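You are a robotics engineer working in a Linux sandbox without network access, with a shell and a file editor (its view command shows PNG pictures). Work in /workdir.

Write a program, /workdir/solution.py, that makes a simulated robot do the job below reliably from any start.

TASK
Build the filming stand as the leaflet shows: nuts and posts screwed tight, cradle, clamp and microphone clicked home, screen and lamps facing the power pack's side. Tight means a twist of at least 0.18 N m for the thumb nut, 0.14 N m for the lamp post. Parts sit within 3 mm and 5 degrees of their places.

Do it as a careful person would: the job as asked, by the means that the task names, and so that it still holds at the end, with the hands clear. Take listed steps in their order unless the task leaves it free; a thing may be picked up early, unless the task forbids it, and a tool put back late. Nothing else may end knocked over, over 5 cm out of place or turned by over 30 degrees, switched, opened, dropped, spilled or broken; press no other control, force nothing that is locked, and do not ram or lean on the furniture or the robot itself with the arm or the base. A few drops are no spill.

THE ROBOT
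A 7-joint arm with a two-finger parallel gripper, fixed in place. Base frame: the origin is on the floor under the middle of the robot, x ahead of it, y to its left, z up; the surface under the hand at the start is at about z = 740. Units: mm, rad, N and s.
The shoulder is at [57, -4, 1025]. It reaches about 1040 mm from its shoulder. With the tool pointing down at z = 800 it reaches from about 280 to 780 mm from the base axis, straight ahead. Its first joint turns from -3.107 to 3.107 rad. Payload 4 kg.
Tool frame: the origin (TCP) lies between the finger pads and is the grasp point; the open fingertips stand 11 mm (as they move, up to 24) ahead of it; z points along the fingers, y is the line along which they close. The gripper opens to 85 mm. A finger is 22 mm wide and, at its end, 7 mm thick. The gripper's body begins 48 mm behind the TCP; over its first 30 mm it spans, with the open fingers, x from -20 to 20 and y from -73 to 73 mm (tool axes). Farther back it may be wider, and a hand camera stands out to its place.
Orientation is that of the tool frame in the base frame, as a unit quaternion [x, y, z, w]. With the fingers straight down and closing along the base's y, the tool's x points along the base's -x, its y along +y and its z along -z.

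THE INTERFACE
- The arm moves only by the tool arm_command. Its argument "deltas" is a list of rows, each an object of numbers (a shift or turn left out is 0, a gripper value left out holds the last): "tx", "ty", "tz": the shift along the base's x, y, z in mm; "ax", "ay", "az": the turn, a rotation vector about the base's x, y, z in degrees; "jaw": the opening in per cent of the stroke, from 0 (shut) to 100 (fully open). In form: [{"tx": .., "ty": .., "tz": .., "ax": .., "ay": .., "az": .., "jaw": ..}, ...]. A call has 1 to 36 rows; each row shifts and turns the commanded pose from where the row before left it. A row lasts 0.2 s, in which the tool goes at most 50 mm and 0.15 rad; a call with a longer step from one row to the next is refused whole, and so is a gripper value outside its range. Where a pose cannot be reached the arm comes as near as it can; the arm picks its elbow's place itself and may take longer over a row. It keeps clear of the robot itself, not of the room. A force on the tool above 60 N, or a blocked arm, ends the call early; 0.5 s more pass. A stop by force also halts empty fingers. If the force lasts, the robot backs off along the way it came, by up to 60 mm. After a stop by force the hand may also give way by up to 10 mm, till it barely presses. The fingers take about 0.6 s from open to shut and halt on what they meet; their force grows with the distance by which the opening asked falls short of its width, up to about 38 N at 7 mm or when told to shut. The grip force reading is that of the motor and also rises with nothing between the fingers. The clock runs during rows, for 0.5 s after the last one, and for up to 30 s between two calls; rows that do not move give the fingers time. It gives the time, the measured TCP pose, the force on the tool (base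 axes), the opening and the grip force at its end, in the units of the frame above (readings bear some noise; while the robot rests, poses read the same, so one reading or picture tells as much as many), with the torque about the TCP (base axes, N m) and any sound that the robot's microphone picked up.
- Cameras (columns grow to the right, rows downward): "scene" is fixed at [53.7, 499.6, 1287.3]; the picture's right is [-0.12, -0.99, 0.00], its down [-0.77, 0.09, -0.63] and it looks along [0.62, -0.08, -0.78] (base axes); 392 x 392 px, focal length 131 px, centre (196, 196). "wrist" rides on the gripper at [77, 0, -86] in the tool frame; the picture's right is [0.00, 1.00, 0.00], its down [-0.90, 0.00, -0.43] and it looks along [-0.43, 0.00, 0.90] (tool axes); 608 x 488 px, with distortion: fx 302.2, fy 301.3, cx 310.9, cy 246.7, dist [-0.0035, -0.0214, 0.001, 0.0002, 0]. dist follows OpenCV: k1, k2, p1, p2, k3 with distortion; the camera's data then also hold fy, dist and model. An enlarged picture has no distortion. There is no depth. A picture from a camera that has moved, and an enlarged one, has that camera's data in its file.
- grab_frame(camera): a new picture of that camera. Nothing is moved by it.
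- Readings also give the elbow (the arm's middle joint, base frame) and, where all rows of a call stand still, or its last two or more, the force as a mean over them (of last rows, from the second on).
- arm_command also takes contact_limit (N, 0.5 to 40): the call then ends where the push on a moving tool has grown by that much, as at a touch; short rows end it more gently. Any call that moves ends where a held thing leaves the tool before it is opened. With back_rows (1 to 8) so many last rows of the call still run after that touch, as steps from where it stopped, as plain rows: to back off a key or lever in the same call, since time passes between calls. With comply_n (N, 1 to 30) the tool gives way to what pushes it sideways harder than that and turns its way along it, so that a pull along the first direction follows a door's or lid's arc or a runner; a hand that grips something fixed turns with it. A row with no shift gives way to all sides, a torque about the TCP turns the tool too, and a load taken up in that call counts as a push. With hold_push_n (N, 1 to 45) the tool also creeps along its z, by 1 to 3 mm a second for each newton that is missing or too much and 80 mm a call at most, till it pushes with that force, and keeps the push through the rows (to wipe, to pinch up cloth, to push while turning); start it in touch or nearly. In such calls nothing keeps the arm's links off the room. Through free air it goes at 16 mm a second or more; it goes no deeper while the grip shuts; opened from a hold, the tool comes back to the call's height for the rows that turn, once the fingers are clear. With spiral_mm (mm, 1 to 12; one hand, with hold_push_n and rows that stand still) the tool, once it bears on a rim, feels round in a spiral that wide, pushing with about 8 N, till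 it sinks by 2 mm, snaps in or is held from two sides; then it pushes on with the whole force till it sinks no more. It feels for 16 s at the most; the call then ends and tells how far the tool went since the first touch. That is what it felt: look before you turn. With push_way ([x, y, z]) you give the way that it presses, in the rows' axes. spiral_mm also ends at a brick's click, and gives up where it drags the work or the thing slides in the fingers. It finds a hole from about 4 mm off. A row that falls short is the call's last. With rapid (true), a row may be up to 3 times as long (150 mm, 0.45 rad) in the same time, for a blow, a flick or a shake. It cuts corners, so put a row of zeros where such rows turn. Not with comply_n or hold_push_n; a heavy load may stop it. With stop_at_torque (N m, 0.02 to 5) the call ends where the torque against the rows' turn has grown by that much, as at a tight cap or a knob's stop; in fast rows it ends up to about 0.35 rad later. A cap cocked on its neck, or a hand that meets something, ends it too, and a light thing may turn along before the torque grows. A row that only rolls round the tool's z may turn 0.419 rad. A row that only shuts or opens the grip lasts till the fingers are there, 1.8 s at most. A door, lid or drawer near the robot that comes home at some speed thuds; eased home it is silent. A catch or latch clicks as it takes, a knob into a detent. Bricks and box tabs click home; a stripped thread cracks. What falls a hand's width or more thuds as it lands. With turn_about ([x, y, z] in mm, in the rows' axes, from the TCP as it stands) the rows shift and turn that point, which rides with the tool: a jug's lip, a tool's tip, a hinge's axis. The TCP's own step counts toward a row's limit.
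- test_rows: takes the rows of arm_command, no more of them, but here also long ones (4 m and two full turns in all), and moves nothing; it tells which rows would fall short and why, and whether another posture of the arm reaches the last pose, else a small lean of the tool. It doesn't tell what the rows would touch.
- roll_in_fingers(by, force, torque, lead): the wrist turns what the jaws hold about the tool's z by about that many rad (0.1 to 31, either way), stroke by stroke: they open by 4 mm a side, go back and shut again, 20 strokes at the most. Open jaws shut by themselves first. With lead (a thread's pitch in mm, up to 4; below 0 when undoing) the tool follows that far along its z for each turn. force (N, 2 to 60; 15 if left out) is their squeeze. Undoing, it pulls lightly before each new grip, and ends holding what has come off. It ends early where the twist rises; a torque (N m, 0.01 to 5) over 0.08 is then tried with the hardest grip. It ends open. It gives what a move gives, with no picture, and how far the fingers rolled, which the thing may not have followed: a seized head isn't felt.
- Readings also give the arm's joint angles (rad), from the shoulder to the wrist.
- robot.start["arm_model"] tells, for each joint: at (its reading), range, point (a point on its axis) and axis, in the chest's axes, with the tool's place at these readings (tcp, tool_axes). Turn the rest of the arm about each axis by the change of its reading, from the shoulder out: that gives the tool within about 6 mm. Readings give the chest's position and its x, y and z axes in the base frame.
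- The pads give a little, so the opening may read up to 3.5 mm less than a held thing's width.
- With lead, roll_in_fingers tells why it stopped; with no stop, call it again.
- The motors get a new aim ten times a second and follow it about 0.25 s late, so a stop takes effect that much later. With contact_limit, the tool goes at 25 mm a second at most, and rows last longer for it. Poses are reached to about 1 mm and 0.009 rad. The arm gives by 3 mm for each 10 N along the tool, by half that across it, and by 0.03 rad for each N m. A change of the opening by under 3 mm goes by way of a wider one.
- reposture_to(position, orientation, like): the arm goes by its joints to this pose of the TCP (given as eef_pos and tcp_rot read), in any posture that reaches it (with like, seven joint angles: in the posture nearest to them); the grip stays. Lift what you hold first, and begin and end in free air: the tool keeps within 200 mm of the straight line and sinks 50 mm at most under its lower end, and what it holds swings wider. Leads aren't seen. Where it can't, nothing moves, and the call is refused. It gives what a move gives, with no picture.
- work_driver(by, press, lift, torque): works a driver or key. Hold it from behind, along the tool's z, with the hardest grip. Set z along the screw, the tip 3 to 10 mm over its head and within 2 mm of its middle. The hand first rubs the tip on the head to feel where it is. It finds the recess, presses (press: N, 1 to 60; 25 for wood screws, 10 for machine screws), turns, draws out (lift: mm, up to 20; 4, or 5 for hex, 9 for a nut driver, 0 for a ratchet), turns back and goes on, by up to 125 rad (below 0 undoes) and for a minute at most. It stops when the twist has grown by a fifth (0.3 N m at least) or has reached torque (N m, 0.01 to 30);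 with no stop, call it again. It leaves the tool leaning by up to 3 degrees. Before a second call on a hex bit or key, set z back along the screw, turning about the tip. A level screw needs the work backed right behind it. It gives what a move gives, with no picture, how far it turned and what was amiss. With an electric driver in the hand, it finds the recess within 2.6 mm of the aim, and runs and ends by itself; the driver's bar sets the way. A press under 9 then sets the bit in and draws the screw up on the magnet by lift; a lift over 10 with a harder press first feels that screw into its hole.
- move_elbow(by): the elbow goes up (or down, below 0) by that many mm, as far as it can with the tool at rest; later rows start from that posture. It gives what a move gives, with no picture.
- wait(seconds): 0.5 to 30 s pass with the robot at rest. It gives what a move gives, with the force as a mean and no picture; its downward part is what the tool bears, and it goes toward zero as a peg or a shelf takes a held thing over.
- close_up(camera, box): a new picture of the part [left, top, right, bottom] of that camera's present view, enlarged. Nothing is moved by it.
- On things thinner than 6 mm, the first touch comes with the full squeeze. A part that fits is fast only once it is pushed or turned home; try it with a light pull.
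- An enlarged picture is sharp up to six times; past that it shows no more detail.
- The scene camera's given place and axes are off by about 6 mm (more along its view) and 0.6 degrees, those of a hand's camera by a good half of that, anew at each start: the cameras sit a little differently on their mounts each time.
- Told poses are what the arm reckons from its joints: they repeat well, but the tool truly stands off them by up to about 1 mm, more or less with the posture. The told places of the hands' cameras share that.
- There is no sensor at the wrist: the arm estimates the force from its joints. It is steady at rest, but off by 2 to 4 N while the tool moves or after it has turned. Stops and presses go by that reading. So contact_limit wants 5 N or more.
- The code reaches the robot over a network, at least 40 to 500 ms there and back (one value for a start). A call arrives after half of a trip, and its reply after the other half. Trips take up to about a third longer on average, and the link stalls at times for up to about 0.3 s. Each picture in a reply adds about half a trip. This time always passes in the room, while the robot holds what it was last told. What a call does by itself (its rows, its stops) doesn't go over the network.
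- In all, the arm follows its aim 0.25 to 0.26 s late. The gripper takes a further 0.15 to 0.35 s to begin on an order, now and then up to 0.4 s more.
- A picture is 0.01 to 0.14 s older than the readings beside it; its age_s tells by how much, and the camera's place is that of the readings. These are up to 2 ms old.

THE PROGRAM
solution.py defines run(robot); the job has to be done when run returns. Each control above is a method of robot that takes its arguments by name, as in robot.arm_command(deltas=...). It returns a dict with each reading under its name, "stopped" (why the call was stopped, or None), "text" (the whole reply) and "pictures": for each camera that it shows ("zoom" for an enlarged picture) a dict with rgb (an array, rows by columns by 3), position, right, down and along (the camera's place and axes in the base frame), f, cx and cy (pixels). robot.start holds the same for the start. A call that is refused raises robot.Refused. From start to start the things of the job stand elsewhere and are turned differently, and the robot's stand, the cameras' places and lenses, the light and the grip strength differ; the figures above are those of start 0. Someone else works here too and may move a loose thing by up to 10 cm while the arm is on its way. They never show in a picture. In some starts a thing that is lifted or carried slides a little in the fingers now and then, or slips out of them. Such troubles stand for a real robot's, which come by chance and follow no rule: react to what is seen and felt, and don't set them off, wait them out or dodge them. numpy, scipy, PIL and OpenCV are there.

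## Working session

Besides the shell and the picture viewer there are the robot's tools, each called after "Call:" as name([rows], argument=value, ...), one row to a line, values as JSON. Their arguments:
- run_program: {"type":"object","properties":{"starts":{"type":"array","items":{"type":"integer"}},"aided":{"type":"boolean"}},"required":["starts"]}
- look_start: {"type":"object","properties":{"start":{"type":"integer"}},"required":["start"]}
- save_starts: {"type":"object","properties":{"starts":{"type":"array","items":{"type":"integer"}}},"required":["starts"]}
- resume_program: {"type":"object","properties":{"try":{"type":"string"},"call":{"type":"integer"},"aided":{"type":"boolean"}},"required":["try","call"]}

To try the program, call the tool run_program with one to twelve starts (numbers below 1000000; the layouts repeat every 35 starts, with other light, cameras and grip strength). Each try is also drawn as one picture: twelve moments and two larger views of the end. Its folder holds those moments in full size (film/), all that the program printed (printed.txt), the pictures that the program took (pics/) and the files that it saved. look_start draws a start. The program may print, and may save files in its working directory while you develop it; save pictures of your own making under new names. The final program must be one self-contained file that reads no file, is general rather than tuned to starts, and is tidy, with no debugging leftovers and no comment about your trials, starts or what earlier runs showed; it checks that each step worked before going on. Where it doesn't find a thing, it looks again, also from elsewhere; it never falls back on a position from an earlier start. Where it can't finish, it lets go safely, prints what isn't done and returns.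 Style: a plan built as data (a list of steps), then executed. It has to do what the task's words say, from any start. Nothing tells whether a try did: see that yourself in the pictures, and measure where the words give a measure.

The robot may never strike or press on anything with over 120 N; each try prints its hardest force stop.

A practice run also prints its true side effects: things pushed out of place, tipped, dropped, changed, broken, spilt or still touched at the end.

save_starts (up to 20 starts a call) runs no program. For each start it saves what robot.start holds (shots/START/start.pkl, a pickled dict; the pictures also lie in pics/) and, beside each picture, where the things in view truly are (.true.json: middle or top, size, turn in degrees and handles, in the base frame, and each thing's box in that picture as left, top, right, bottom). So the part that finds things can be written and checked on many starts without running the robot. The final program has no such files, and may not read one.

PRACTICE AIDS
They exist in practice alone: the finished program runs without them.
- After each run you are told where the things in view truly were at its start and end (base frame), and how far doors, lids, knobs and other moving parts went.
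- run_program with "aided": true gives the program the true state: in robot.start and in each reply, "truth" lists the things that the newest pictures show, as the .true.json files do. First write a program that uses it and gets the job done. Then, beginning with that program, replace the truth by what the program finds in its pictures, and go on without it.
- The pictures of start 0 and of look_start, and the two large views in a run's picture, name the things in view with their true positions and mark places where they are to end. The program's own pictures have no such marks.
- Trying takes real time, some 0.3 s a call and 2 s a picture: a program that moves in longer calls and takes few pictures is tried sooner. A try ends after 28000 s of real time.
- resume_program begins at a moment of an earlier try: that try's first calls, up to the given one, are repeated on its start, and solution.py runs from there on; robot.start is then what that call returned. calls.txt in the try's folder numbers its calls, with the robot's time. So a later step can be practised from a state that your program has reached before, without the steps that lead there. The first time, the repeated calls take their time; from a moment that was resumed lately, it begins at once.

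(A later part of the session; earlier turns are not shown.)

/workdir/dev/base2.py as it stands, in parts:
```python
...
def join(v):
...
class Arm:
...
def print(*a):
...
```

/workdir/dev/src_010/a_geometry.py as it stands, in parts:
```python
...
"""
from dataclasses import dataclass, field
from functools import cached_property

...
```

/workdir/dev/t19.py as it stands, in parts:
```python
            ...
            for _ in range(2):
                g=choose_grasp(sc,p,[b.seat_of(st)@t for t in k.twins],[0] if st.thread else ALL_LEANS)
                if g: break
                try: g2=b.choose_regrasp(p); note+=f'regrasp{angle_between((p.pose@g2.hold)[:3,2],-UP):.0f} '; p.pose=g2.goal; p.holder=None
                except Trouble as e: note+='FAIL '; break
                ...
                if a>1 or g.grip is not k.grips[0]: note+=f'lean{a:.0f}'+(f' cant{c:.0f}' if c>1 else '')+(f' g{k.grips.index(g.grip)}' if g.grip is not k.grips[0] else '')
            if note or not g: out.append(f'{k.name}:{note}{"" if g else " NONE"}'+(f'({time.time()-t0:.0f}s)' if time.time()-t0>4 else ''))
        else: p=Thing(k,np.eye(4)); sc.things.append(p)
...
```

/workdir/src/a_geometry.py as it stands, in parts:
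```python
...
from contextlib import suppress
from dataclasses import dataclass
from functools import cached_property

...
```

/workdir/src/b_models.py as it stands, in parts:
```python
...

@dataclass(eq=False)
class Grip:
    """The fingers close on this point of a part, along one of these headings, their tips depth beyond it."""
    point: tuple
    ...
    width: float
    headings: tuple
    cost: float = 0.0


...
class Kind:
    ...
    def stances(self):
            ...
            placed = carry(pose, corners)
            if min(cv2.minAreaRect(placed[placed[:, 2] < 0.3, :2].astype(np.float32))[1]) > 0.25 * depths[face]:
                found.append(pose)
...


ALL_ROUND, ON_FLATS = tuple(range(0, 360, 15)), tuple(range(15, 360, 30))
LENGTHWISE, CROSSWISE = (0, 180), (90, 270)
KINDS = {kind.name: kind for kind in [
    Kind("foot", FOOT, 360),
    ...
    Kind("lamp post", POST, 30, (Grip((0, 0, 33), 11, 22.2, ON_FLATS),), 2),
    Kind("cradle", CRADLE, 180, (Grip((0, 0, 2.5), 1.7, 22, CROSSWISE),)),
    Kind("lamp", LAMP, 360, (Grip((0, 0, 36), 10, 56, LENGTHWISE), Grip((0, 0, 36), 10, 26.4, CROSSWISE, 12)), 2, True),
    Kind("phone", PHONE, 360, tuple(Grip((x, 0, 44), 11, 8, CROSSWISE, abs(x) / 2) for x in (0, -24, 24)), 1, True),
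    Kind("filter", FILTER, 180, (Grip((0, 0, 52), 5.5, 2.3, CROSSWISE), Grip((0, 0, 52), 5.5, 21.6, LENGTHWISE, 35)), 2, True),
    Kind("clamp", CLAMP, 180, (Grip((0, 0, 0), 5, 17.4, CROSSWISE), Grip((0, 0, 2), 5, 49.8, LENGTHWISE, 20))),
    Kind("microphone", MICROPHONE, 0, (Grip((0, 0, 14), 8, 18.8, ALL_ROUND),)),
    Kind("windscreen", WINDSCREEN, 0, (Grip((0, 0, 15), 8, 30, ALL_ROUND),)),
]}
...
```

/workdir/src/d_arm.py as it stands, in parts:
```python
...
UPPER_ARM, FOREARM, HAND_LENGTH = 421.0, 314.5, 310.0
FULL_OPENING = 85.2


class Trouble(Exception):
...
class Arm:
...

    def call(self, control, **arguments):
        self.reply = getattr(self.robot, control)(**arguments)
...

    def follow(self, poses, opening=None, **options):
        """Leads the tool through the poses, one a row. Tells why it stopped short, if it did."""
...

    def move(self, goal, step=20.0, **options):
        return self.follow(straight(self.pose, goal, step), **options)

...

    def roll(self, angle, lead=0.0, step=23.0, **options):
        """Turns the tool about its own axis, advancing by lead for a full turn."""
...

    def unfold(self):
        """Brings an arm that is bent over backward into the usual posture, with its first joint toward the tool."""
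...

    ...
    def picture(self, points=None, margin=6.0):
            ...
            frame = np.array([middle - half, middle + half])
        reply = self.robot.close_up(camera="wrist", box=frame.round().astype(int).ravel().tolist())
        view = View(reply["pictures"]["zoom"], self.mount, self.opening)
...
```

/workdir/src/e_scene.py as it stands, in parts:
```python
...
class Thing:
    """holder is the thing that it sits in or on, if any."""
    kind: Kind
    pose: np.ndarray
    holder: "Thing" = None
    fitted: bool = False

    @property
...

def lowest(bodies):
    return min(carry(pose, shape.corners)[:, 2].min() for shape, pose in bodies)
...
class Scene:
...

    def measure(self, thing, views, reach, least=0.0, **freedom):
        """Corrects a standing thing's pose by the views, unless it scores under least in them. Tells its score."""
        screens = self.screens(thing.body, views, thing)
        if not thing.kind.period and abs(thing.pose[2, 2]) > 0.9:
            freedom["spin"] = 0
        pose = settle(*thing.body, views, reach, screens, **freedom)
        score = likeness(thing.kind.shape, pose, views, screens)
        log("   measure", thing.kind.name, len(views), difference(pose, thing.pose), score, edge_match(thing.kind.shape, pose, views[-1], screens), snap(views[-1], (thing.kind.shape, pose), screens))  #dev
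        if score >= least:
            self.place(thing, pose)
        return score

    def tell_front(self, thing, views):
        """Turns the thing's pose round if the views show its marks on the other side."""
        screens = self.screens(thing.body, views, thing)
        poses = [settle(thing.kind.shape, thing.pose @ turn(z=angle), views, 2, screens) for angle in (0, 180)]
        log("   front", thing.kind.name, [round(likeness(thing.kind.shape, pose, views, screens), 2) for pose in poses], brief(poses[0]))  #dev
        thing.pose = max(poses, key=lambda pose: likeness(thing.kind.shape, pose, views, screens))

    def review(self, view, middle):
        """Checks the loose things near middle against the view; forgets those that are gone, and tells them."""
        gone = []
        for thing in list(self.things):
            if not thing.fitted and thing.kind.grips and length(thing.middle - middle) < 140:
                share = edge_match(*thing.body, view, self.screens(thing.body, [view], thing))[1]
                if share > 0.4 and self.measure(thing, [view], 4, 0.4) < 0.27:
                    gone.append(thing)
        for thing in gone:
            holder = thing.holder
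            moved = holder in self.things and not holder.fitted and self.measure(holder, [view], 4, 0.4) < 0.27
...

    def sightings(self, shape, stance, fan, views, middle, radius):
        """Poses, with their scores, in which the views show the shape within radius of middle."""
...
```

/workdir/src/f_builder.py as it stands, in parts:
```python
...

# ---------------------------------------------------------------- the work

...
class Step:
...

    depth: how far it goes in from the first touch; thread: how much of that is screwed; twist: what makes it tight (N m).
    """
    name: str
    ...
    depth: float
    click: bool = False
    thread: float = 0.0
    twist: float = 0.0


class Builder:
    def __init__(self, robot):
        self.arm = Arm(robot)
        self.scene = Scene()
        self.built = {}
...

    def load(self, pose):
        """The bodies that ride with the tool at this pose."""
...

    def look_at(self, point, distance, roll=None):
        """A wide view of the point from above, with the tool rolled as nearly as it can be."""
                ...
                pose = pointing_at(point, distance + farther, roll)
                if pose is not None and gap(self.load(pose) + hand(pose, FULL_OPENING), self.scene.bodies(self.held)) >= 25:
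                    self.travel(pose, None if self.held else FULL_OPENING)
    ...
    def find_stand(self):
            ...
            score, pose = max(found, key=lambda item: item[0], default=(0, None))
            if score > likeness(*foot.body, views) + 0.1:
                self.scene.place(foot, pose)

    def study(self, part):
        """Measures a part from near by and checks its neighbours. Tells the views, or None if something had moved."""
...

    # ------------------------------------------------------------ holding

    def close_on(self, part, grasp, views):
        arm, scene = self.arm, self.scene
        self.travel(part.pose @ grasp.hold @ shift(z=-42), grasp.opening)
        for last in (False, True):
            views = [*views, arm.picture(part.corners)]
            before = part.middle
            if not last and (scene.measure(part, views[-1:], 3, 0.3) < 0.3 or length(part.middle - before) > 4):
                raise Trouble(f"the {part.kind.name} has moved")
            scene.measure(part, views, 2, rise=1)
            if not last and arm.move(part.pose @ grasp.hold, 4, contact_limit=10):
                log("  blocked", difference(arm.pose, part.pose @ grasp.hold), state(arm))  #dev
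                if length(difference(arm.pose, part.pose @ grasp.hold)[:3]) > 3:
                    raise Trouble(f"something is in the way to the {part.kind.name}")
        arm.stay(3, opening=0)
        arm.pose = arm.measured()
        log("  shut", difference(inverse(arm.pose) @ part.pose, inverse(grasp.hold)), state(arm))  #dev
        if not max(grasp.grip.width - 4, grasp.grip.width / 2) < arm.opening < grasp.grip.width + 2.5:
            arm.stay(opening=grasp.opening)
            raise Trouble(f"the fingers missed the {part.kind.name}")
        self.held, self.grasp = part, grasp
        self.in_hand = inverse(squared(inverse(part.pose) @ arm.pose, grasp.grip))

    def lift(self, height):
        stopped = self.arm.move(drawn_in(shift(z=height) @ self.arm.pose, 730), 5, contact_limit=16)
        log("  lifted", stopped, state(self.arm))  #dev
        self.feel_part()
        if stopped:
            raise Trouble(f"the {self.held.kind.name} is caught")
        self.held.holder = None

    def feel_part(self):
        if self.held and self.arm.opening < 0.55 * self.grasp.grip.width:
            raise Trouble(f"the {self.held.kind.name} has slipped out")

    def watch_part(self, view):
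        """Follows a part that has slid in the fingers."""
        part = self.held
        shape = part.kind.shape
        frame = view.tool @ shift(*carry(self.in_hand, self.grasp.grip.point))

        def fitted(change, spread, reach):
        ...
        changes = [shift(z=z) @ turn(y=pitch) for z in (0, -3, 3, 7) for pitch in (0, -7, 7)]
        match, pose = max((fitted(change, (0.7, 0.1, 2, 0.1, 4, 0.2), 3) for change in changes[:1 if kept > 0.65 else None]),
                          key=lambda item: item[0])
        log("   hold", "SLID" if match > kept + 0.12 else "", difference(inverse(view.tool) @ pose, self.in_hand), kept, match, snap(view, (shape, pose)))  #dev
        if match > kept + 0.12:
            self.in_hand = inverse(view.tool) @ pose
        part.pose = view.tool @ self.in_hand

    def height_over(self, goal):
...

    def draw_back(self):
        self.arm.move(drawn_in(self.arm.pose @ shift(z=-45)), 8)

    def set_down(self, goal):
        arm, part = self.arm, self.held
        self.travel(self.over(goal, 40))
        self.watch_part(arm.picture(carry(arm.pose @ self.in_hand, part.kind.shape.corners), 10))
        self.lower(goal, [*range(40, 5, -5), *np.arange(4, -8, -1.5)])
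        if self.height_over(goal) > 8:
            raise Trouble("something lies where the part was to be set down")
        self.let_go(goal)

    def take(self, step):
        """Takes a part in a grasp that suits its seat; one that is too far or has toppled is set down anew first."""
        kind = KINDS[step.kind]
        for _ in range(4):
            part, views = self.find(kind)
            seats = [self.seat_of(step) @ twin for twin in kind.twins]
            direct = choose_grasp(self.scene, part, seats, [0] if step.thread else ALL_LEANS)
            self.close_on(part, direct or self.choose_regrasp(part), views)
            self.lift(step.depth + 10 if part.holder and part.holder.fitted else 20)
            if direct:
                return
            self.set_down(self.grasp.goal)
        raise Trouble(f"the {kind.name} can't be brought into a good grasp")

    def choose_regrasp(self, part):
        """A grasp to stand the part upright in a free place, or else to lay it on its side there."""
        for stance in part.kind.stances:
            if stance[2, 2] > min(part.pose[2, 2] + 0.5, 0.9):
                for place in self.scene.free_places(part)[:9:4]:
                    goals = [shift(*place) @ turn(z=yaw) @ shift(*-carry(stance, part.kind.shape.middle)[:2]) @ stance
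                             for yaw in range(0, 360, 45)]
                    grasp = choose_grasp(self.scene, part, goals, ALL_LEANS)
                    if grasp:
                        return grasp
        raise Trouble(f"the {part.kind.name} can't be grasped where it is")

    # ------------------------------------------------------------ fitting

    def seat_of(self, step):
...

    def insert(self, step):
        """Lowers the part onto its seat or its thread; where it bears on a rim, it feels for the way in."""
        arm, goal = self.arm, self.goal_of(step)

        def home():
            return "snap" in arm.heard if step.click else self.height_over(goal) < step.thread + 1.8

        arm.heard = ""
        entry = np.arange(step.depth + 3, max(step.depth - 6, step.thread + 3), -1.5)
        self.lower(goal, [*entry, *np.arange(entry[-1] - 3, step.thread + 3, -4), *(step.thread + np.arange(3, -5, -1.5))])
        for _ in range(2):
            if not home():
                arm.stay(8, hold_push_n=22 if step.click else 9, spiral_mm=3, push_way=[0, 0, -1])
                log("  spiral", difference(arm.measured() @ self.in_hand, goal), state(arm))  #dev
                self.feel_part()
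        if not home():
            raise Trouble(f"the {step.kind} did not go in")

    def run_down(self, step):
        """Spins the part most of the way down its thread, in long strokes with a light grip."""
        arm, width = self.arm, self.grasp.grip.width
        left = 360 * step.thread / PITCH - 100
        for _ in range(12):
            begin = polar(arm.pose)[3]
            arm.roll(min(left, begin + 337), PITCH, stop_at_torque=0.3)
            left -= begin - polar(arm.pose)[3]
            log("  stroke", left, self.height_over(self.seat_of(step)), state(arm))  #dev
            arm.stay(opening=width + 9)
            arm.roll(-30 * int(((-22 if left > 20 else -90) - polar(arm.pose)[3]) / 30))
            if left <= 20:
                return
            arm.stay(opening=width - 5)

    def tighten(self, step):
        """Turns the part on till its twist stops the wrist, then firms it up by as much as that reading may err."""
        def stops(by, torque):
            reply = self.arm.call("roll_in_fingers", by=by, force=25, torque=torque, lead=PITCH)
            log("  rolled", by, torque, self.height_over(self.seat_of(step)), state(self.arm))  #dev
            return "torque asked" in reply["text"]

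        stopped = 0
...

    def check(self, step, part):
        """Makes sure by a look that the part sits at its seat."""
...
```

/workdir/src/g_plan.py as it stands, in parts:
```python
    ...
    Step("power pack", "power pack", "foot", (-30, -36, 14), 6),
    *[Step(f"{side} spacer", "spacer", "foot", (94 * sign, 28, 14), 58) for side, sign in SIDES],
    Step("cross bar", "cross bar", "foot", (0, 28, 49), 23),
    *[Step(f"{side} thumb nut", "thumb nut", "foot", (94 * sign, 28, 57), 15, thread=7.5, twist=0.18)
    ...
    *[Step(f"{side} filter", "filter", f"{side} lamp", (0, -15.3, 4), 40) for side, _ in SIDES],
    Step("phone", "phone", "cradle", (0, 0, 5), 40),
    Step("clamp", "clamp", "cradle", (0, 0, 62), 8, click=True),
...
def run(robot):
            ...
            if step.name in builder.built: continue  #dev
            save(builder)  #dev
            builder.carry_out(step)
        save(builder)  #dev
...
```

```bash
cd /workdir && cp -r src dev/src_013 && python3 - <<'E'
import re
def sub(f,a,b,n=1):
    s=open(f).read(); assert s.count(a)>=1,(f,a); 
    if n==1: assert s.count(a)==1,(f,a,s.count(a))
    open(f,'w').write(s.replace(a,b))
def between(f,a,b,new):
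    s=open(f).read(); i=s.index(a); j=s.index(b,i) if b else len(s); open(f,'w').write(s[:i]+new+s[j:])
open('dev/ed.py','w').write('''def sub(f,a,b,n=1):
    s=open(f).read(); assert s.count(a)>=1,(f,a)
    if n==1: assert s.count(a)==1,(f,a,s.count(a))
    open(f,'w').write(s.replace(a,b))
def between(f,a,b,new):
    s=open(f).read(); i=s.index(a); j=s.index(b,i) if b else len(s); open(f,'w').write(s[:i]+new+s[j:])
A,B,C,D,E,F,G=[f'/workdir/src/{n}.py' for n in ('a_geometry','b_models','c_vision','d_arm','e_scene','f_builder','g_plan')]
''')
exec(open('dev/ed.py').read())
sub(A,'from dataclasses import dataclass\n','from dataclasses import dataclass, field\n')
# ---- models
sub(B,'''along one of these headings, their tips depth beyond it."""''','''along one of these ways, their tips depth beyond it."""''')
sub(B,'    headings: tuple\n','    ways: list\n')
sub(B,'> 0.25 * depths[face]','> 0.12 * depths[face]')
between(B,'ALL_ROUND, ON_FLATS =','KINDS = {','''ALL_ROUND, ON_FLATS, LENGTHWISE, CROSSWISE = ([turn(z=angle)[:3, 0] for angle in range(first, 360, step)]
                                              for first, step in ((0, 15), (15, 30), (0, 180), (90, 180)))
''')
between(B,'    Kind("cradle", CRADLE','    Kind("clamp"','''    Kind("cradle", CRADLE, 180, (Grip((0, 0, 2.5), 1.7, 22, CROSSWISE),
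                                 *[Grip((x, 0, 32), 8, 10.3, LENGTHWISE, 60) for x in (-60.15, 60.15)])),
    Kind("lamp", LAMP, 360, (Grip((0, 0, 36), 10, 56, LENGTHWISE), Grip((0, 0, 36), 10, 26.4, CROSSWISE, 12)), 2, True),
    Kind("phone", PHONE, 360, (*[Grip((x, 0, 44), 11, 8, CROSSWISE, abs(x) / 2) for x in (0, -24, 24, -36, 36)],
                               *[Grip((x, 0, 28.4), 6, 56.8, [UP, -UP], 60) for x in (-42, 42)]), 1, True),
    Kind("filter", FILTER, 180, (Grip((0, 0, 52), 5.5, 2.3, CROSSWISE), Grip((0, 0, 49), 5.5, 21.6, LENGTHWISE, 30)), 2, True),
''')
# ---- arm
between(D,'    def follow(self','    def move(self','''    def pause(self):
        self.call("wait", seconds=0.5)

    def is_at(self, pose):
        miss = difference(self.measured(), pose)
        return length(miss[:3]) < 6 and length(miss[3:]) < 3

    def follow(self, poses, opening=None, opening_row=0, **options):
        """Leads the tool through the poses, one a row. Tells why it stopped short, if it did."""
        for first in range(0, len(poses), 36):
            chunk = poses[first:first + 36]
            rows = [dict(zip(("tx", "ty", "tz", "ax", "ay", "az"), difference(pose, before).round(4).tolist()))
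                    for before, pose in zip([self.pose, *chunk], chunk)]
            if opening is not None and not first:
                rows[opening_row]["jaw"] = float(np.clip(100 * opening / FULL_OPENING, 0, 100))
            if self.call("arm_command", deltas=rows, **options)["stopped"]:
                return self.reply["stopped"]
            if "hold_push_n" not in options:
                if not self.is_at(chunk[-1]):
                    self.pause()
                if not self.is_at(chunk[-1]):
                    return FELL_SHORT
                self.pose = chunk[-1]
        return None

''')
sub(D,'FULL_OPENING = 85.2\n','FULL_OPENING = 85.2\nFELL_SHORT = "it fell short"\n')
between(D,'    def call(self','    def pause(self','''    def ask(self, control, **arguments):
        try:
            return getattr(self.robot, control)(**arguments)
        except self.robot.Refused as refusal:
            raise Trouble(f"the robot refused: {refusal}") from refusal

    def call(self, control, **arguments):
        self.reply = self.ask(control, **arguments)
        self.pose = self.measured()
        self.heard += self.reply["text"]
        return self.reply

''')
sub(D,'reply = self.robot.close_up(camera=','reply = self.ask("close_up", camera=')
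between(D,'    def roll(self','    def unfold','''    def ease(self, goal, force=9.0):
        """Goes gently to the goal and tells whether it got there; a first stop may be just a push letting up."""
        return any(not self.move(goal, 5, contact_limit=force) for _ in range(2))

    def roll(self, angle, advance, **options):
        """Turns the tool about its own axis while it advances along it."""
        shares = np.linspace(0, 1, int(abs(angle) / 23) + 2)[1:]
        return self.follow([self.pose @ turn(z=angle * s) @ shift(z=advance * s) for s in shares], **options)

''')
# ---- scene
sub(E,'''    """holder is the thing that it sits in or on, if any."""
    kind: Kind
    pose: np.ndarray
    holder: "Thing" = None
    fitted: bool = False
''','''    """holder: what it sits in or on; upset: it may lie at any slant; bad_grasps: tool poses that failed on it."""
    kind: Kind
    pose: np.ndarray
    holder: "Thing" = None
    fitted: bool = False
    upset: bool = False
    bad_grasps: list = field(default_factory=list)

    @property
    def on_stand(self):
        return self.holder is not None and self.holder.fitted
''')
sub(E,'def lowest(bodies):','''def passes(bodies, way, others):
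    """Whether the bodies can be shifted through these offsets and keep 2 mm, or the gap they have, from the others."""
    stops = np.vstack([np.linspace(a, b, int(length(b - a) / 10) + 2)[1:] for a, b in zip([0 * UP, *way], way)])
    swept = [(shape, shift(*stop) @ pose) for stop in stops for shape, pose in bodies]
    return all(gap(swept, [other], 2) > gap(bodies, [other], 2.4) - 0.5 for other in others)


def lowest(bodies):''')
between(E,'    def measure(self','    def tell_front','''    def measure(self, thing, views, reach, least=0.0, **freedom):
        """Corrects a thing's pose by the views, unless its outline matches them by under least. Tells the match."""
        screens = self.screens(thing.body, views, thing)
        if not thing.kind.period and abs(thing.pose[2, 2]) > 0.9:
            freedom["spin"] = 0
        pose = settle(*thing.body, views, reach, screens, **freedom)
        matches, shares = np.transpose([edge_match(thing.kind.shape, pose, view, screens) for view in views])
        match = np.average(matches, weights=shares + 1e-6)
        log("   measure", thing.kind.name, len(views), difference(pose, thing.pose), match, (matches[-1], shares[-1]), snap(views[-1], (thing.kind.shape, pose), screens))  #dev
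        if match >= least:
            self.place(thing, pose)
        return match

    def is_gone(self, thing, view):
        """Whether the view shows the thing's place without it."""
        share = edge_match(*thing.body, view, self.screens(thing.body, [view], thing))[1]
        return share > 0.4 and self.measure(thing, [view], 4, 0.55) < PRESENT

''')
between(E,'    def review(self','    def sightings','''    def review(self, view, middle):
        """Checks the loose parts near middle against the view; forgets those that are gone, and tells them."""
        gone = [thing for thing in self.things if not thing.fitted and thing.kind.grips
                and length(thing.middle - middle) < 140 and self.is_gone(thing, view)]
        for thing in gone:
            moved = thing.holder in self.things and not thing.on_stand and self.is_gone(thing.holder, view)
            self.forget(thing.holder if moved else thing)
        return gone

''')
sub(E,'@dataclass(eq=False)\nclass Thing:','PRESENT = 0.38  # the least share of its outline that a thing shows where it truly is\n\n\n@dataclass(eq=False)\nclass Thing:')
# ---- grasps
between(F,'@dataclass\nclass Grasp:','# ---------------------------------------------------------------- the work','''STANDOFF = 42.0
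HEADROOM = 160 * UP
ASIDES = [0 * UP] + [span * turn(z=angle)[:3, 0] for span in (15, 40) for angle in range(0, 360, 45)]


@dataclass
class Grasp:
    """hold: the tool's pose in the part's frame; way_out: offsets that lift it free; origin, goal: poses of the part."""
    grip: Grip
    hold: np.ndarray
    opening: float
    way_out: list
    origin: np.ndarray
    goal: np.ndarray


def grasp_poses(part, leans, floor):
    """Tool poses at which the fingers close on the part, each with its cost and its grip, the cheapest first."""
    options = []
    for grip in part.kind.grips:
        for closing in np.array(grip.ways) @ part.pose[:3, :3].T:
            if abs(closing[2]) < 0.6:
                level = pointing_down(heading(closing) - 90)
                upright = shift(*carry(part.pose, grip.point)) @ turn_onto(level[:3, 1], closing) @ level
                awkward = grip.cost + abs(polar(upright)[3] + 180) / 60 + 100 * abs(closing[2])
                for lean in leans:
                    leaned = upright @ turn(y=lean)
                    tried = sum(np.abs(np.diag(inverse(bad) @ leaned)).min() > 0.93 for bad in part.bad_grasps)
                    options += [(awkward + 40 * tried + abs(lean) + 6 * abs(cant) + 2 * (grip.depth - depth),
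                                 grip, leaned, cant, depth)
                                for cant in ((0, -4, 4, -8, 8) if len(leans) > 1 else (0,))
                                for depth in (grip.depth, grip.depth / 2, 0.5, -2.5)
                                if depth * np.cos(np.radians(lean)) + PAD.high[0] * np.sin(np.radians(abs(lean))) > 1.5]
    for cost, grip, leaned, cant, depth in sorted(options, key=lambda option: option[0]):
        pose = leaned @ turn(x=cant) @ shift(z=depth - fingertip(grip.width))
        if reachable(pose):
            rise = max(0.0, floor + min(2.0, (leaned[2, 3] - floor) / 3) - lowest(hand(pose, grip.width)))
            if rise < 12:
                yield cost, grip, shift(z=rise) @ pose


def squared(hold, grip):
    """The hold, once the pads have drawn the part into their middle and laid it flat against themselves."""
    closing = max(grip.ways, key=lambda way: way @ hold[:3, 1])
    hold = shift(*grip.point) @ turn_onto(hold[:3, 1], closing) @ inverse(shift(*grip.point)) @ hold
    return hold @ shift(y=carry(inverse(hold), grip.point)[1])


def has_access(pose, opening, others):
    """Whether the hand, this far open, gets to the pose from above and along its fingers, and away again."""
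    back = -STANDOFF * pose[:3, 2]
    return gap(hand(pose, opening), others, 1) > 0.3 and passes(hand(pose, opening), [back, back + HEADROOM], others)


def choose_goal(scene, hold, grip, goals, others):
    """The handiest of the goals at which a part in this hold can be put down and let go, or None."""
    ends = [(goal @ hold, goal) for goal in goals if (goal @ hold)[2, 2] < -0.5]
    for end, goal in sorted(ends, key=lambda item: abs(polar(item[0])[3] + 170)):
        shut = hand(end, grip.width)
        if (reachable(end) and lowest(shut) > scene.level + 0.3 and gap(shut, others, 1) > 0.3
                and has_access(end, grip.width + 10, others) and passes(shut, [HEADROOM], others)):
            return goal
    return None


def choose_way_out(part, pose, grip, rise, others):
    """Offsets that take the held part up by rise and, where something overhangs it, out from under that; or None."""
    for aside in ASIDES:
        way = [rise * UP, rise * UP + aside] if aside.any() else []
        end = aside + (rise + 15) * UP
        if (reachable(shift(*aside) @ shift(z=20) @ pose, 729)
                and passes([part.body, *hand(pose, grip.width)], [*way, aside + HEADROOM], others)):
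            return [*way, end]
    return None


def choose_grasp(scene, part, goals, leans, rise):
    """The best grasp that is free both where the part is and at one of the goals, or None."""
    riders = scene.riders(part)
    all_others, others = scene.bodies(part, *riders), scene.bodies(part, part.holder, *riders)
    best, least = None, np.inf
    for cost, grip, pose in grasp_poses(part, leans, max(scene.level, 0 if part.holder else lowest([part.body]))):
        if cost >= least:
            break
        if (gap(hand(pose, grip.width), all_others, 1) < 0.3
                or gap(hand(pose, grip.width + 5), [thing.body for thing in (part, *riders)], 2) < 1.5):
            continue
        tightness, spare = min((2 * (12 - gap(hand(pose, grip.width + spare), others, 12)) + (20 - spare) / 2, spare)
                               for spare in (9, 20))
        hold, opening = inverse(part.pose) @ pose, min(grip.width + spare, FULL_OPENING)
        goal = choose_goal(scene, squared(hold, grip), grip, goals, all_others) if cost + tightness < least else None
        if goal is not None and has_access(pose, opening, others):
            way_out = choose_way_out(part, pose, grip, rise, others)
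            if way_out and cost + tightness + 5 * len(way_out[1:]) < least:
                best, least = Grasp(grip, hold, opening, way_out, part.pose, goal), cost + tightness + 5 * len(way_out[1:])
    log("  grasp cost", least, best and (best.grip.point, best.grip.width, best.opening, polar(part.pose @ best.hold), best.way_out[-1]))  #dev
    return best


''')
E
cat > /tmp/e2.py <<'E2'
exec(open('/workdir/dev/ed.py').read())
between(F,'    def load(self, pose)','    def look_at(self','''    def load(self, pose, *openings):
        """The bodies that ride with the tool at this pose."""
        part = [(self.held.kind.shape, pose @ self.in_hand)] if self.held else []
        return hand(pose, self.arm.opening, *openings) + part

    def obstacles(self):
        return self.scene.bodies(*([self.held, *self.scene.riders(self.held)] if self.held else []))

    def route(self, goal, *openings):
        """Poses that lead up, and those that lead across and down to the goal, high enough to clear all that is known."""
        arm, others = self.arm, self.obstacles()
        for height in range(75, 400, 25):
            start, end = (drawn_in(shift(z=max(0.0, self.scene.level + height - lowest(self.load(pose)))) @ pose)
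                          for pose in (arm.pose, goal))
            across = arm.swing(start, end)
            if all(gap(self.load(pose, *openings), others, 14) >= 14 for pose in [start, *across]):
                return straight(arm.pose, start, 25), across + straight(end, goal, 25)
        raise Trouble("there is no free way")

    def travel(self, goal, opening=None):
        """Goes to the goal, and sets the fingers' opening once they are in free air."""
        for _ in range(2):
            up, onward = self.route(goal, opening or self.arm.opening)
            stopped = self.arm.follow(up + onward, opening, len(up) - 1)
            log("  travel", brief(goal), "rows", len(up), len(onward), stopped, state(self.arm) if stopped else "", brief(self.arm.pose) if stopped else "")  #dev
            self.feel_part()
            if stopped != FELL_SHORT or length(self.arm.reply["force"]) > 8:
                break
        if stopped:
            raise Trouble(f"the arm stopped on its way ({stopped})")

''')
sub(F,'gap(self.load(pose) + hand(pose, FULL_OPENING), self.scene.bodies(self.held)) >= 25','gap(self.load(pose, FULL_OPENING), self.obstacles()) >= 25')
between(F,'    def study(self, part)','    # ------------------------------------------------------------ holding','''    def look_round(self, thing, distance=85):
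        """Close views of a thing from its two broad sides."""
        longest = np.argmax((thing.kind.shape.high - thing.kind.shape.low) * np.linalg.norm(thing.pose[:2, :3], axis=0))
        across = heading(thing.pose[:3, longest]) + 90 - bearing(thing.middle)
        return [self.look_at(thing.middle, distance, across + side) for side in (0, 180)]

    def study(self, part):
        """Measures a part from near by and checks its neighbours. Tells the views, or None if something had moved."""
        scene, foot = self.scene, self.built["foot"]
        views = [self.look_at(part.middle, 170)]
        if edge_match(*foot.body, views[0], scene.bodies(foot)) @ np.array([-1, 1]) > 0:
            self.find_stand()
        gone = scene.review(views[0], part.middle)
        for thing in gone:
            log("  GONE", thing.kind.name)  #dev
            self.seek(thing.kind, thing.middle)
        if gone:
            return None
        if part.kind.two_faced or part.upset:
            views += self.look_round(part)
            scene.measure(part, views, 3, PRESENT, rise=3 if part.upset else 1, tilt=4 if part.upset else 1)
            if part.kind.period == 360:
                scene.tell_front(part, views[1:])
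        return views

    def find(self, kind):
        """A loose part of this kind, with the views in which it was measured."""
        for sweep in (None, None, None, (300, -180), None, (220, -60), None):
            loose = [part for part in self.scene.named(kind.name) if not part.fitted]
            if loose:
                part = min(loose, key=lambda part: (not part.on_stand, len(part.bad_grasps), not part.upset))
                views = self.study(part)
                if views:
                    return part, views
            elif sweep:
                self.scene.scan_fallen(kind, self.survey(*sweep), self.built["foot"].middle, 620)
        raise Trouble(f"no {kind.name} is to be seen")

''')
sub(F,'''        if edge_match(*foot.body, views[0], scene.bodies(foot)) @ np.array([-1, 1]) > 0:
''','''        match, share = edge_match(*foot.body, views[0], scene.screens(foot.body, views, foot))
        if share > 0.2 and match < 0.2:
''')
between(F,'    def close_on(self','    def watch_part','''    def close_on(self, part, grasp, views):
        """Puts the fingers round the part, watching that it stays where it is, and shuts them."""
        arm, name = self.arm, part.kind.name

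        def look_again():
            views.append(arm.picture(part.corners))
            before = part.middle
            if self.scene.measure(part, views[-1:], 3, PRESENT) < PRESENT or length(part.middle - before) > 3.2:
                raise Trouble(f"the {name} has moved")
            self.scene.measure(part, views, 2, rise=1)

        self.travel(part.pose @ grasp.hold @ shift(z=-STANDOFF), grasp.opening)
        look_again()
        part.bad_grasps.append(part.pose @ grasp.hold)
        if arm.move(part.pose @ grasp.hold, 4, contact_limit=10):
            log("  blocked", difference(arm.pose, part.pose @ grasp.hold), state(arm))  #dev
            if length(difference(arm.pose, part.pose @ grasp.hold)[:3]) > 3:
                raise Trouble(f"something is in the way to the {name}")
        look_again()
        arm.stay(3, opening=0)
        arm.pose = arm.measured()
        log("  shut", difference(inverse(arm.pose) @ part.pose, inverse(grasp.hold)), state(arm))  #dev
        if not max(grasp.grip.width - 4, grasp.grip.width / 2) < arm.opening < grasp.grip.width + 2.5:
            arm.stay(opening=grasp.opening)
            raise Trouble(f"the fingers missed the {name}")
        self.held, self.grasp = part, grasp
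        self.in_hand = inverse(squared(inverse(part.pose) @ arm.pose, grasp.grip))
        self.lift(grasp.way_out)
        part.holder, part.upset, part.bad_grasps = None, False, []

    def lift(self, way):
        """Takes the held part through these offsets; one that is caught is left where it was."""
        arm, part, start = self.arm, self.held, self.arm.pose
        for offset in way:
            free = arm.ease(drawn_in(shift(*offset) @ start, 730))
            log("  lifted", free, state(arm))  #dev
            self.feel_part()
            if not free:
                arm.ease(start)
                self.let_go(start @ self.in_hand)
                part.upset = True
                raise Trouble(f"the {part.kind.name} is caught")

    def has_slipped(self):
        return self.held is not None and self.arm.opening < 0.55 * self.grasp.grip.width

    def feel_part(self):
        if self.has_slipped():
            raise Trouble(f"the {self.held.kind.name} has slipped out")

''')
sub(F,'(0.7, 0.1, 2, 0.1, 4, 0.2), 3)','(0.4, 0.1, 2, 0.1, 4, 0.2), 3)')
sub(F,'kept + 0.12','kept + 0.16',2)
sub(F,'        part.pose = view.tool @ self.in_hand\n','        self.scene.place(part, view.tool @ self.in_hand)\n')
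between(F,'    def draw_back(self)','    # ------------------------------------------------------------ fitting','''    def draw_back(self):
        self.arm.move(drawn_in(self.arm.pose @ shift(z=-STANDOFF)), 8)

    def set_down(self, goal):
        arm, part = self.arm, self.held
        self.travel(self.over(goal, 40))
        self.watch_part(arm.picture(carry(arm.pose @ self.in_hand, part.kind.shape.corners), 10))
        self.lower(goal, [*range(40, 5, -5), *np.arange(4, -8, -1.5)])
        if self.height_over(goal) > 8:
            raise Trouble("something lies where the part was to be set down")
        self.let_go(goal)

    def take(self, step):
        """Takes a part in a grasp that suits its seat; one that is too far or has toppled is set down anew first."""
        kind = KINDS[step.kind]
        for _ in range(5):
            part, views = self.find(kind)
            seats = [self.seat_of(step) @ twin for twin in kind.twins]
            rise = step.depth if part.on_stand else 15 if part.holder else 5
            direct = None
            if not step.thread or part.pose[2, 2] > 0.995:
                direct = choose_grasp(self.scene, part, seats, [0] if step.thread else ALL_LEANS, rise)
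            self.close_on(part, direct or self.choose_regrasp(part, rise), views)
            if direct:
                return
            self.set_down(self.grasp.goal)
        raise Trouble(f"the {kind.name} can't be brought into a good grasp")

    def choose_regrasp(self, part, rise):
        """A grasp to stand the part upright in a free place, or else on a side from which it can be righted."""
        for stance in part.kind.stances:
            graspable = np.abs(np.array(part.kind.grips[0].ways) @ stance[2, :3]).min() < 0.3
            if stance[2, 2] > 0.9 or graspable and stance[2, 2] > -0.5 and stance[2, :3] @ part.pose[2, :3] < 0.9:
                for place in self.scene.free_places(part)[:9:4]:
                    goals = [shift(*place) @ turn(z=yaw) @ shift(*-carry(stance, part.kind.shape.middle)[:2]) @ stance
                             for yaw in range(0, 360, 45)]
                    grasp = choose_grasp(self.scene, part, goals, ALL_LEANS, rise)
                    if grasp:
                        return grasp
        raise Trouble(f"the {part.kind.name} can't be grasped where it is")

''')
between(F,'    def insert(self','    def tighten','''    def insert(self, step):
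        """Lowers the part onto its seat or its thread; where it bears on a rim, it feels for the way in.

        Tells whether it was felt to be home; if not, it is far enough in to sink home when let go.
        """
        arm, goal = self.arm, self.goal_of(step)

        def home():
            return "snap" in arm.heard if step.click else self.height_over(goal) < step.thread + 1.8

        entry = np.arange(step.depth + 3, max(step.depth - 6, step.thread + 3), -1.5)
        self.lower(goal, [*entry, *np.arange(entry[-1] - 3, step.thread + 3, -4), *(step.thread + np.arange(3, -5, -1.5))])
        for width in (3, 5):
            if not home():
                arm.stay(8, hold_push_n=22 if step.click else 9, spiral_mm=width, push_way=[0, 0, -1])
                log("  spiral", difference(arm.measured() @ self.in_hand, goal), state(arm))  #dev
                self.feel_part()
        if not home() and (step.fast or self.height_over(goal) > step.depth - 4):
            raise Trouble(f"the {step.kind} did not go in")
        return home()

    def run_down(self, step):
        """Spins the part most of the way down its thread, in long strokes with a light grip."""
        arm, width = self.arm, self.grasp.grip.width
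        bottom = (self.seat_of(step) @ self.grasp.hold)[2, 3]
        left = 360 * step.thread / PITCH - 100
        for _ in range(12):
            begin = polar(arm.pose)[3]
            stroke = min(left, begin + 337)
            arm.roll(stroke, PITCH * stroke / 360, stop_at_torque=0.3)
            left -= begin - polar(arm.pose)[3]
            log("  stroke", left, self.height_over(self.seat_of(step)), state(arm))  #dev
            arm.stay(opening=width + 9)
            back = 30 * int(((-22 if left > 20 else -90) - polar(arm.pose)[3]) / 30)
            arm.roll(-back, arm.pose[2, 3] - bottom - 0.5 - PITCH * left / 360)
            if left <= 20:
                return
            arm.stay(opening=width - 5)

''')
sub(F,'''    twist: float = 0.0

''','''    twist: float = 0.0

    @property
    def fast(self):
        return self.click or self.thread > 0

''')
between(F,'    def check(self',None,'''    def sits(self, step, part, views, slack, **freedom):
        """Whether the views show the part at its seat, within slack mm."""
        match = self.scene.measure(part, views, 3, PRESENT, spin=3, **freedom)
        miss = difference(part.pose, self.seat_of(step))
        turned = wrapped(heading(part.pose[:3, 0]) - heading(self.built["foot"].pose[:3, 0]), part.kind.period or 1)
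        log("  check", step.name, match, miss[:3], turned, angle_between(part.pose[:3, 2], UP))  #dev
        return (match >= PRESENT and length(miss[:3]) < slack and angle_between(part.pose[:3, 2], UP) < 5
                and (abs(turned) < 4 or step.thread > 0))

    def check(self, step, part, views):
        """Makes sure that the part sits at its seat: by these views, or else by close ones from two sides."""
        seat = part.pose
        if not (views and self.sits(step, part, views, 2.5)):
            self.scene.place(part, seat)
            views = self.look_round(part, 110)
            self.scene.measure(self.built["foot"], views, 3, 0.5)
            seat = part.pose
            if not self.sits(step, part, views, 3, rise=3, tilt=2):
                part.upset = True
                raise Trouble(f"the {step.name} does not sit right")
        self.scene.place(part, seat)

    def attempt(self, step):
        fresh = self.held is None
        if fresh:
            self.take(step)
        part, self.arm.heard = self.held, ""
        self.aim(step, fresh)
        home = self.insert(step)
        part.holder = self.built[step.base]
        try:
            if step.thread:
                self.run_down(step)
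                self.tighten(step)
        finally:
            self.let_go(self.goal_of(step))
        self.check(step, part, [self.arm.picture(part.corners, 15)] if home else [])
        part.fitted = True
        self.built[step.name] = part

    def recover(self, step):
        """Gets the hand into free air and looks for what may have changed."""
        arm, part = self.arm, self.held
        arm.pause()
        if self.has_slipped():
            self.held = None
            self.scene.forget(part)
            self.draw_back()
            self.seek(part.kind, arm.pose[:3, 3])
        elif part:
            self.lift([(step.depth + 10) * UP])
        else:
            self.draw_back()
        self.find_stand()

    def carry_out(self, step, tries=8):
        log("STEP", step.name)  #dev
        for count in range(tries):
            try:
                if count:
                    self.recover(step)
                if self.held and count % 3 == 0:
                    self.set_down(self.grasp.origin)
                return self.attempt(step)
            except Trouble as trouble:
                log("TROUBLE", trouble)  #dev
                if count == tries - 1:
                    raise

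    def inspect(self, steps):
        """Looks over the finished stand and puts right what has shifted since it was fitted."""
        views = self.find_stand()
        for step in steps:
            part = self.built[step.name]
            if not step.fast and not step.locked:
                try:
                    self.check(step, part, views)
                except Trouble:
                    self.built.pop(step.name).fitted = False
                    self.carry_out(step, 3)

    def withdraw(self):
        """Puts back what the hand still holds, and raises the hand clear of the work."""
        if self.held and not self.has_slipped():
            with suppress(Trouble):
                self.lift([30 * UP])
                self.set_down(self.grasp.origin)
        if self.held:
            self.arm.ease(shift(z=self.scene.level - lowest(self.load(self.arm.pose))) @ self.arm.pose, 7)
            self.let_go(self.arm.pose @ self.in_hand)
        self.arm.move(drawn_in(shift(z=max(0.0, self.scene.level + 330 - self.arm.pose[2, 3])) @ self.arm.pose, 700))
''')
sub(F,'''            if score > likeness(*foot.body, views) + 0.1:
                self.scene.place(foot, pose)
''','''            if score > likeness(*foot.body, views) + 0.1:
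                self.scene.place(foot, pose)
        return views
''')
sub(F,'    click: bool = False\n','    click: bool = False\n    locked: bool = False\n')
sub(F,'''    depth: how far it goes in from the first touch; thread: how much of that is screwed; twist: what makes it tight (N m).
''','''    depth: how far it goes in from the first touch; locked: a later part holds it down;
    thread: how much of the depth is screwed; twist: what makes it tight (N m).
''')
sub(G,'(94 * sign, 28, 14), 58)','(94 * sign, 28, 14), 58, locked=True)')
sub(G,'(0, 28, 49), 23)','(0, 28, 49), 23, locked=True)')
sub(G,'(0, 0, 5), 40)','(0, 0, 5), 40, locked=True)')
between(G,'        save(builder)  #dev\n    except',None,'''        save(builder)  #dev
        builder.inspect(PLAN)
    except Trouble as trouble:
        print(f"Not done: {', '.join(step.name for step in PLAN if step.name not in builder.built)} ({trouble})")
    with suppress(Trouble):
        builder.withdraw()
''')
E2
python3 /tmp/e2.py && sed -i 's/\[0\] if st.thread else ALL_LEANS)/[0] if st.thread else ALL_LEANS,15 if p.holder else 5)/; s/b.choose_regrasp(p)/b.choose_regrasp(p,5)/' dev/t19.py && python3 - <<'E'
s=open('/workdir/dev/t19.py').read()
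s=s.replace("            if note or not g:","            if g and len(g.way_out)>1: note+=f' aside{g.way_out[-1]}'\n            if note or not g:")
open('/workdir/dev/t19.py','w').write(s)
E
cd /workdir; export OMP_NUM_THREADS=1 OPENBLAS_NUM_THREADS=1; (timeout 500 python3 dev/t19.py 1 3 5 9 13 0 2 > /tmp/a.txt 2>&1 &  timeout 500 python3 dev/t19.py 25 31 32 34 19 4 6 > /tmp/b.txt 2>&1; wait); cat /tmp/a.txt /tmp/b.txt
```

```text
1 54s lamp:FAIL  NONE(50s) | filter:lean10 g1 | filter:lean15 g1 | phone:lean20
3 4s remote:lean10 | cradle:lean5 | phone:FAIL  NONE | clamp:lean25
5 239s power pack:lean25 | lamp:FAIL  NONE(237s) | lamp:lean0 g1 | filter:lean10
9 4s spacer:lean5 | lamp post:regrasp5  | lamp:lean20 | filter:lean10 g1 | filter:lean15 g1 | phone:lean5 | windscreen:lean10
13 2s spacer:lean25 | phone:lean10
0 4s lamp post:regrasp15  | windscreen:lean5
2 2s lamp:lean10 | filter:lean4 cant4 | filter:lean16 cant4 | phone:lean15
25 12s remote:lean5 | filter:lean25 g1 | filter:lean20 g1 | phone:FAIL  NONE(9s)
31 7s filter:lean11 cant4 | filter:lean15 g1 | phone:FAIL  NONE
32 8s remote:lean30(5s) | lamp post:regrasp15  | lamp:lean0 g1 | filter:lean10 | filter:lean25
34 3s lamp post:regrasp5  | lamp:lean5 | phone:lean40
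19 3s 
4 3s filter:lean15 | filter:lean30 | phone:lean4 cant4 g1
6 2s 
```

```bash
cd /workdir && cat > dev/t21.py <<'E'
"""t21.py LAYOUT STEPNAME: why grasps are rejected"""
import collections
_a=list(__import__('sys').argv); __name__='x'; exec(open('/workdir/dev/t19.py').read())
b=scene_of(int(_a[1])); sc=b.scene
for st in PLAN:
    k=KINDS[st.kind]; L=[p for p in sc.named(k.name) if not p.fitted]
    p=L[0] if L else Thing(k,np.eye(4))
    if not L: sc.things.append(p)
    if st.name==_a[2]: break
    p.pose=b.seat_of(st); p.fitted=True; p.holder=b.built[st.base]; b.built[st.name]=p
print('part in foot frame',brief(inverse(b.built['foot'].pose)@p.pose),'out',length((p.middle-SHOULDER)[:2]), 'foot', brief(b.built['foot'].pose))
print([(t.kind.name,round(gap([p.body],[t.body],40),1)) for t in sc.things if t is not p and gap([p.body],[t.body],40)<40])
all_others,others=sc.bodies(p),sc.bodies(p,p.holder); C=collections.Counter(); goals=[b.seat_of(st)@t for t in k.twins]; t0=time.time()
for cost,grip,pose in grasp_poses(p,ALL_LEANS,740):
    if time.time()-t0>25: break
    hold=inverse(p.pose)@pose
    if gap(hand(pose,grip.width),all_others,1)<.3: C['shut']+=1
    elif gap(hand(pose,grip.width+5),[p.body],2)<1.5: C['self']+=1
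    elif choose_goal(sc,squared(hold,grip),grip,goals,all_others) is None: C['goal']+=1
    elif not has_access(pose,grip.width+9,others): C['access']+=1
    elif not reachable(shift(z=20)@pose,729): C['reach20']+=1
    elif not choose_way_out(p,pose,grip,15 if p.holder else 5,others): C['out']+=1
    else: C['ok']+=1
print(C)
print([ (a.round(), passes([p.body],[5*UP,5*UP+a,a+HEADROOM],others),passes([p.body],[1*UP,1*UP+a,a+HEADROOM],others)) for a in ASIDES[:9]])
E
export OMP_NUM_THREADS=1 OPENBLAS_NUM_THREADS=1; (python3 dev/t21.py 1 "left lamp"; python3 dev/t21.py 3 phone ) > /tmp/a.txt 2>&1 & (python3 dev/t21.py 5 "left lamp";  python3 dev/t21.py 25 phone;python3 dev/t21.py 31 phone) > /tmp/b.txt 2>&1; wait; cat /tmp/a.txt /tmp/b.txt | sed 's/array//g; s/np.float64//g'
```

```text
Traceback (most recent call last):
  File "/workdir/dev/t21.py", line 3, in <module>
    _a=list(__import__('sys').argv); __name__='x'; exec(open('/workdir/dev/t19.py').read())
                                                   ~~~~^^^^^^^^^^^^^^^^^^^^^^^^^^^^^^^^^^^^
  File "<string>", line 1, in <module>
  File "<string>", line 2, in <module>
  File "/workdir/src/e_scene.py", line 8, in <module>
    @dataclass(eq=False)
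     ~~~~~~~~~^^^^^^^^^^
AttributeError: 'NoneType' object has no attribute '__dict__'. Did you mean: '__dir__'?
Traceback (most recent call last):
  File "/workdir/dev/t21.py", line 3, in <module>
    _a=list(__import__('sys').argv); __name__='x'; exec(open('/workdir/dev/t19.py').read())
                                                   ~~~~^^^^^^^^^^^^^^^^^^^^^^^^^^^^^^^^^^^^
  File "<string>", line 1, in <module>
  File "<string>", line 2, in <module>
  File "/workdir/src/e_scene.py", line 8, in <module>
    @dataclass(eq=False)
     ~~~~~~~~~^^^^^^^^^^
AttributeError: 'NoneType' object has no attribute '__dict__'. Did you mean: '__dir__'?
Traceback (most recent call last):
  File "/workdir/dev/t21.py", line 3, in <module>
    _a=list(__import__('sys').argv); __name__='x'; exec(open('/workdir/dev/t19.py').read())
                                                   ~~~~^^^^^^^^^^^^^^^^^^^^^^^^^^^^^^^^^^^^
  File "<string>", line 1, in <module>
  File "<string>", line 2, in <module>
  File "/workdir/src/e_scene.py", line 8, in <module>
    @dataclass(eq=False)
     ~~~~~~~~~^^^^^^^^^^
AttributeError: 'NoneType' object has no attribute '__dict__'. Did you mean: '__dir__'?
Traceback (most recent call last):
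  File "/workdir/dev/t21.py", line 3, in <module>
    _a=list(__import__('sys').argv); __name__='x'; exec(open('/workdir/dev/t19.py').read())
                                                   ~~~~^^^^^^^^^^^^^^^^^^^^^^^^^^^^^^^^^^^^
  File "<string>", line 1, in <module>
  File "<string>", line 2, in <module>
  File "/workdir/src/e_scene.py", line 8, in <module>
    @dataclass(eq=False)
     ~~~~~~~~~^^^^^^^^^^
AttributeError: 'NoneType' object has no attribute '__dict__'. Did you mean: '__dir__'?
Traceback (most recent call last):
  File "/workdir/dev/t21.py", line 3, in <module>
    _a=list(__import__('sys').argv); __name__='x'; exec(open('/workdir/dev/t19.py').read())
                                                   ~~~~^^^^^^^^^^^^^^^^^^^^^^^^^^^^^^^^^^^^
  File "<string>", line 1, in <module>
  File "<string>", line 2, in <module>
  File "/workdir/src/e_scene.py", line 8, in <module>
    @dataclass(eq=False)
     ~~~~~~~~~^^^^^^^^^^
AttributeError: 'NoneType' object has no attribute '__dict__'. Did you mean: '__dir__'?
```

```bash
cd /workdir && sed -i 's/holder: "Thing" = None/holder: object = None/' src/e_scene.py
export OMP_NUM_THREADS=1 OPENBLAS_NUM_THREADS=1; (python3 dev/t21.py 1 "left lamp"; python3 dev/t21.py 3 phone ) > /tmp/a.txt 2>&1 & (python3 dev/t21.py 5 "left lamp";  python3 dev/t21.py 25 phone;python3 dev/t21.py 31 phone) > /tmp/b.txt 2>&1; wait; cat /tmp/a.txt /tmp/b.txt | sed 's/array//g; s/np.float64//g; s/  */ /g' | tail -22 | cut -c1-330
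```

```text
part in foot frame [141. 61.9 0. 67. 0. ] out 664.112620120945 foot [497.5 378.5 740. -45. 0. ]
[('cross bar', (1.1)), ('thumb nut', (14.1)), ('lamp post', (9.1)), ('spacer', (12.5)), ('foot', (4.1))]
Counter({'shut': 800, 'out': 11, 'self': 6})
[(([0., 0., 0.]), False, False), (([15., 0., 0.]), False, False), (([11., 11., 0.]), False, False), (([ 0., 15., 0.]), False, False), (([-11., 11., 0.]), False, False), (([-15., 0., 0.]), False, False), (([-11., -11., 0.]), False, False), (([ -0., -15., 0.]), False, False), (([ 11., -11., 0.]), False, False)]
part in foot frame [-328.8 164.1 6. 2. 0. ] out 825.8088933179473 foot [368.5 454.5 740. -45. 0. ]
[('phone block', (-6.5))]
Counter({'self': 342})
[(([0., 0., 0.]), True, True), (([15., 0., 0.]), True, True), (([11., 11., 0.]), True, True), (([ 0., 15., 0.]), True, True), (([-11., 11., 0.]), True, True), (([-15., 0., 0.]), True, True), (([-11., -11., 0.]), True, True), (([ -0., -15., 0.]), True, True), (([ 11., -11., 0.]), True, True)]
part in foot frame [170.3 47.3 0. -77. 0. ] out 528.543896516025 foot [365.5 351.5 740. -45. 0. ]
[('cross bar', (1.1)), ('lamp post', (9.1)), ('foot', (32.8))]
Counter({'shut': 272, 'out': 84, 'goal': 17, 'self': 8})
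[(([0., 0., 0.]), False, False), (([15., 0., 0.]), False, False), (([11., 11., 0.]), False, False), (([ 0., 15., 0.]), False, False), (([-11., 11., 0.]), False, False), (([-15., 0., 0.]), False, False), (([-11., -11., 0.]), False, False), (([ -0., -15., 0.]), False, False), (([ 11., -11., 0.]), False, False)]
part in foot frame [-272.2 168.3 6. 0. 0. ] out 814.7269757097226 foot [410.5 454.5 740. -45. 0. ]
[('phone block', (-6.5))]
Counter({'self': 326})
[(([0., 0., 0.]), True, True), (([15., 0., 0.]), True, True), (([11., 11., 0.]), True, True), (([ 0., 15., 0.]), True, True), (([-11., 11., 0.]), True, True), (([-15., 0., 0.]), True, True), (([-11., -11., 0.]), True, True), (([ -0., -15., 0.]), True, True), (([ 11., -11., 0.]), True, True)]
part in foot frame [-308. 150. 6. 0. 0.] out 795.199622736329 foot [636. 16. 740. -90. 0.]
[('phone block', (-6.5))]
Counter({'self': 490, 'goal': 4})
[(([0., 0., 0.]), True, True), (([15., 0., 0.]), True, True), (([11., 11., 0.]), True, True), (([ 0., 15., 0.]), True, True), (([-11., 11., 0.]), True, True), (([-15., 0., 0.]), True, True), (([-11., -11., 0.]), True, True), (([ -0., -15., 0.]), True, True), (([ 11., -11., 0.]), True, True)]
```

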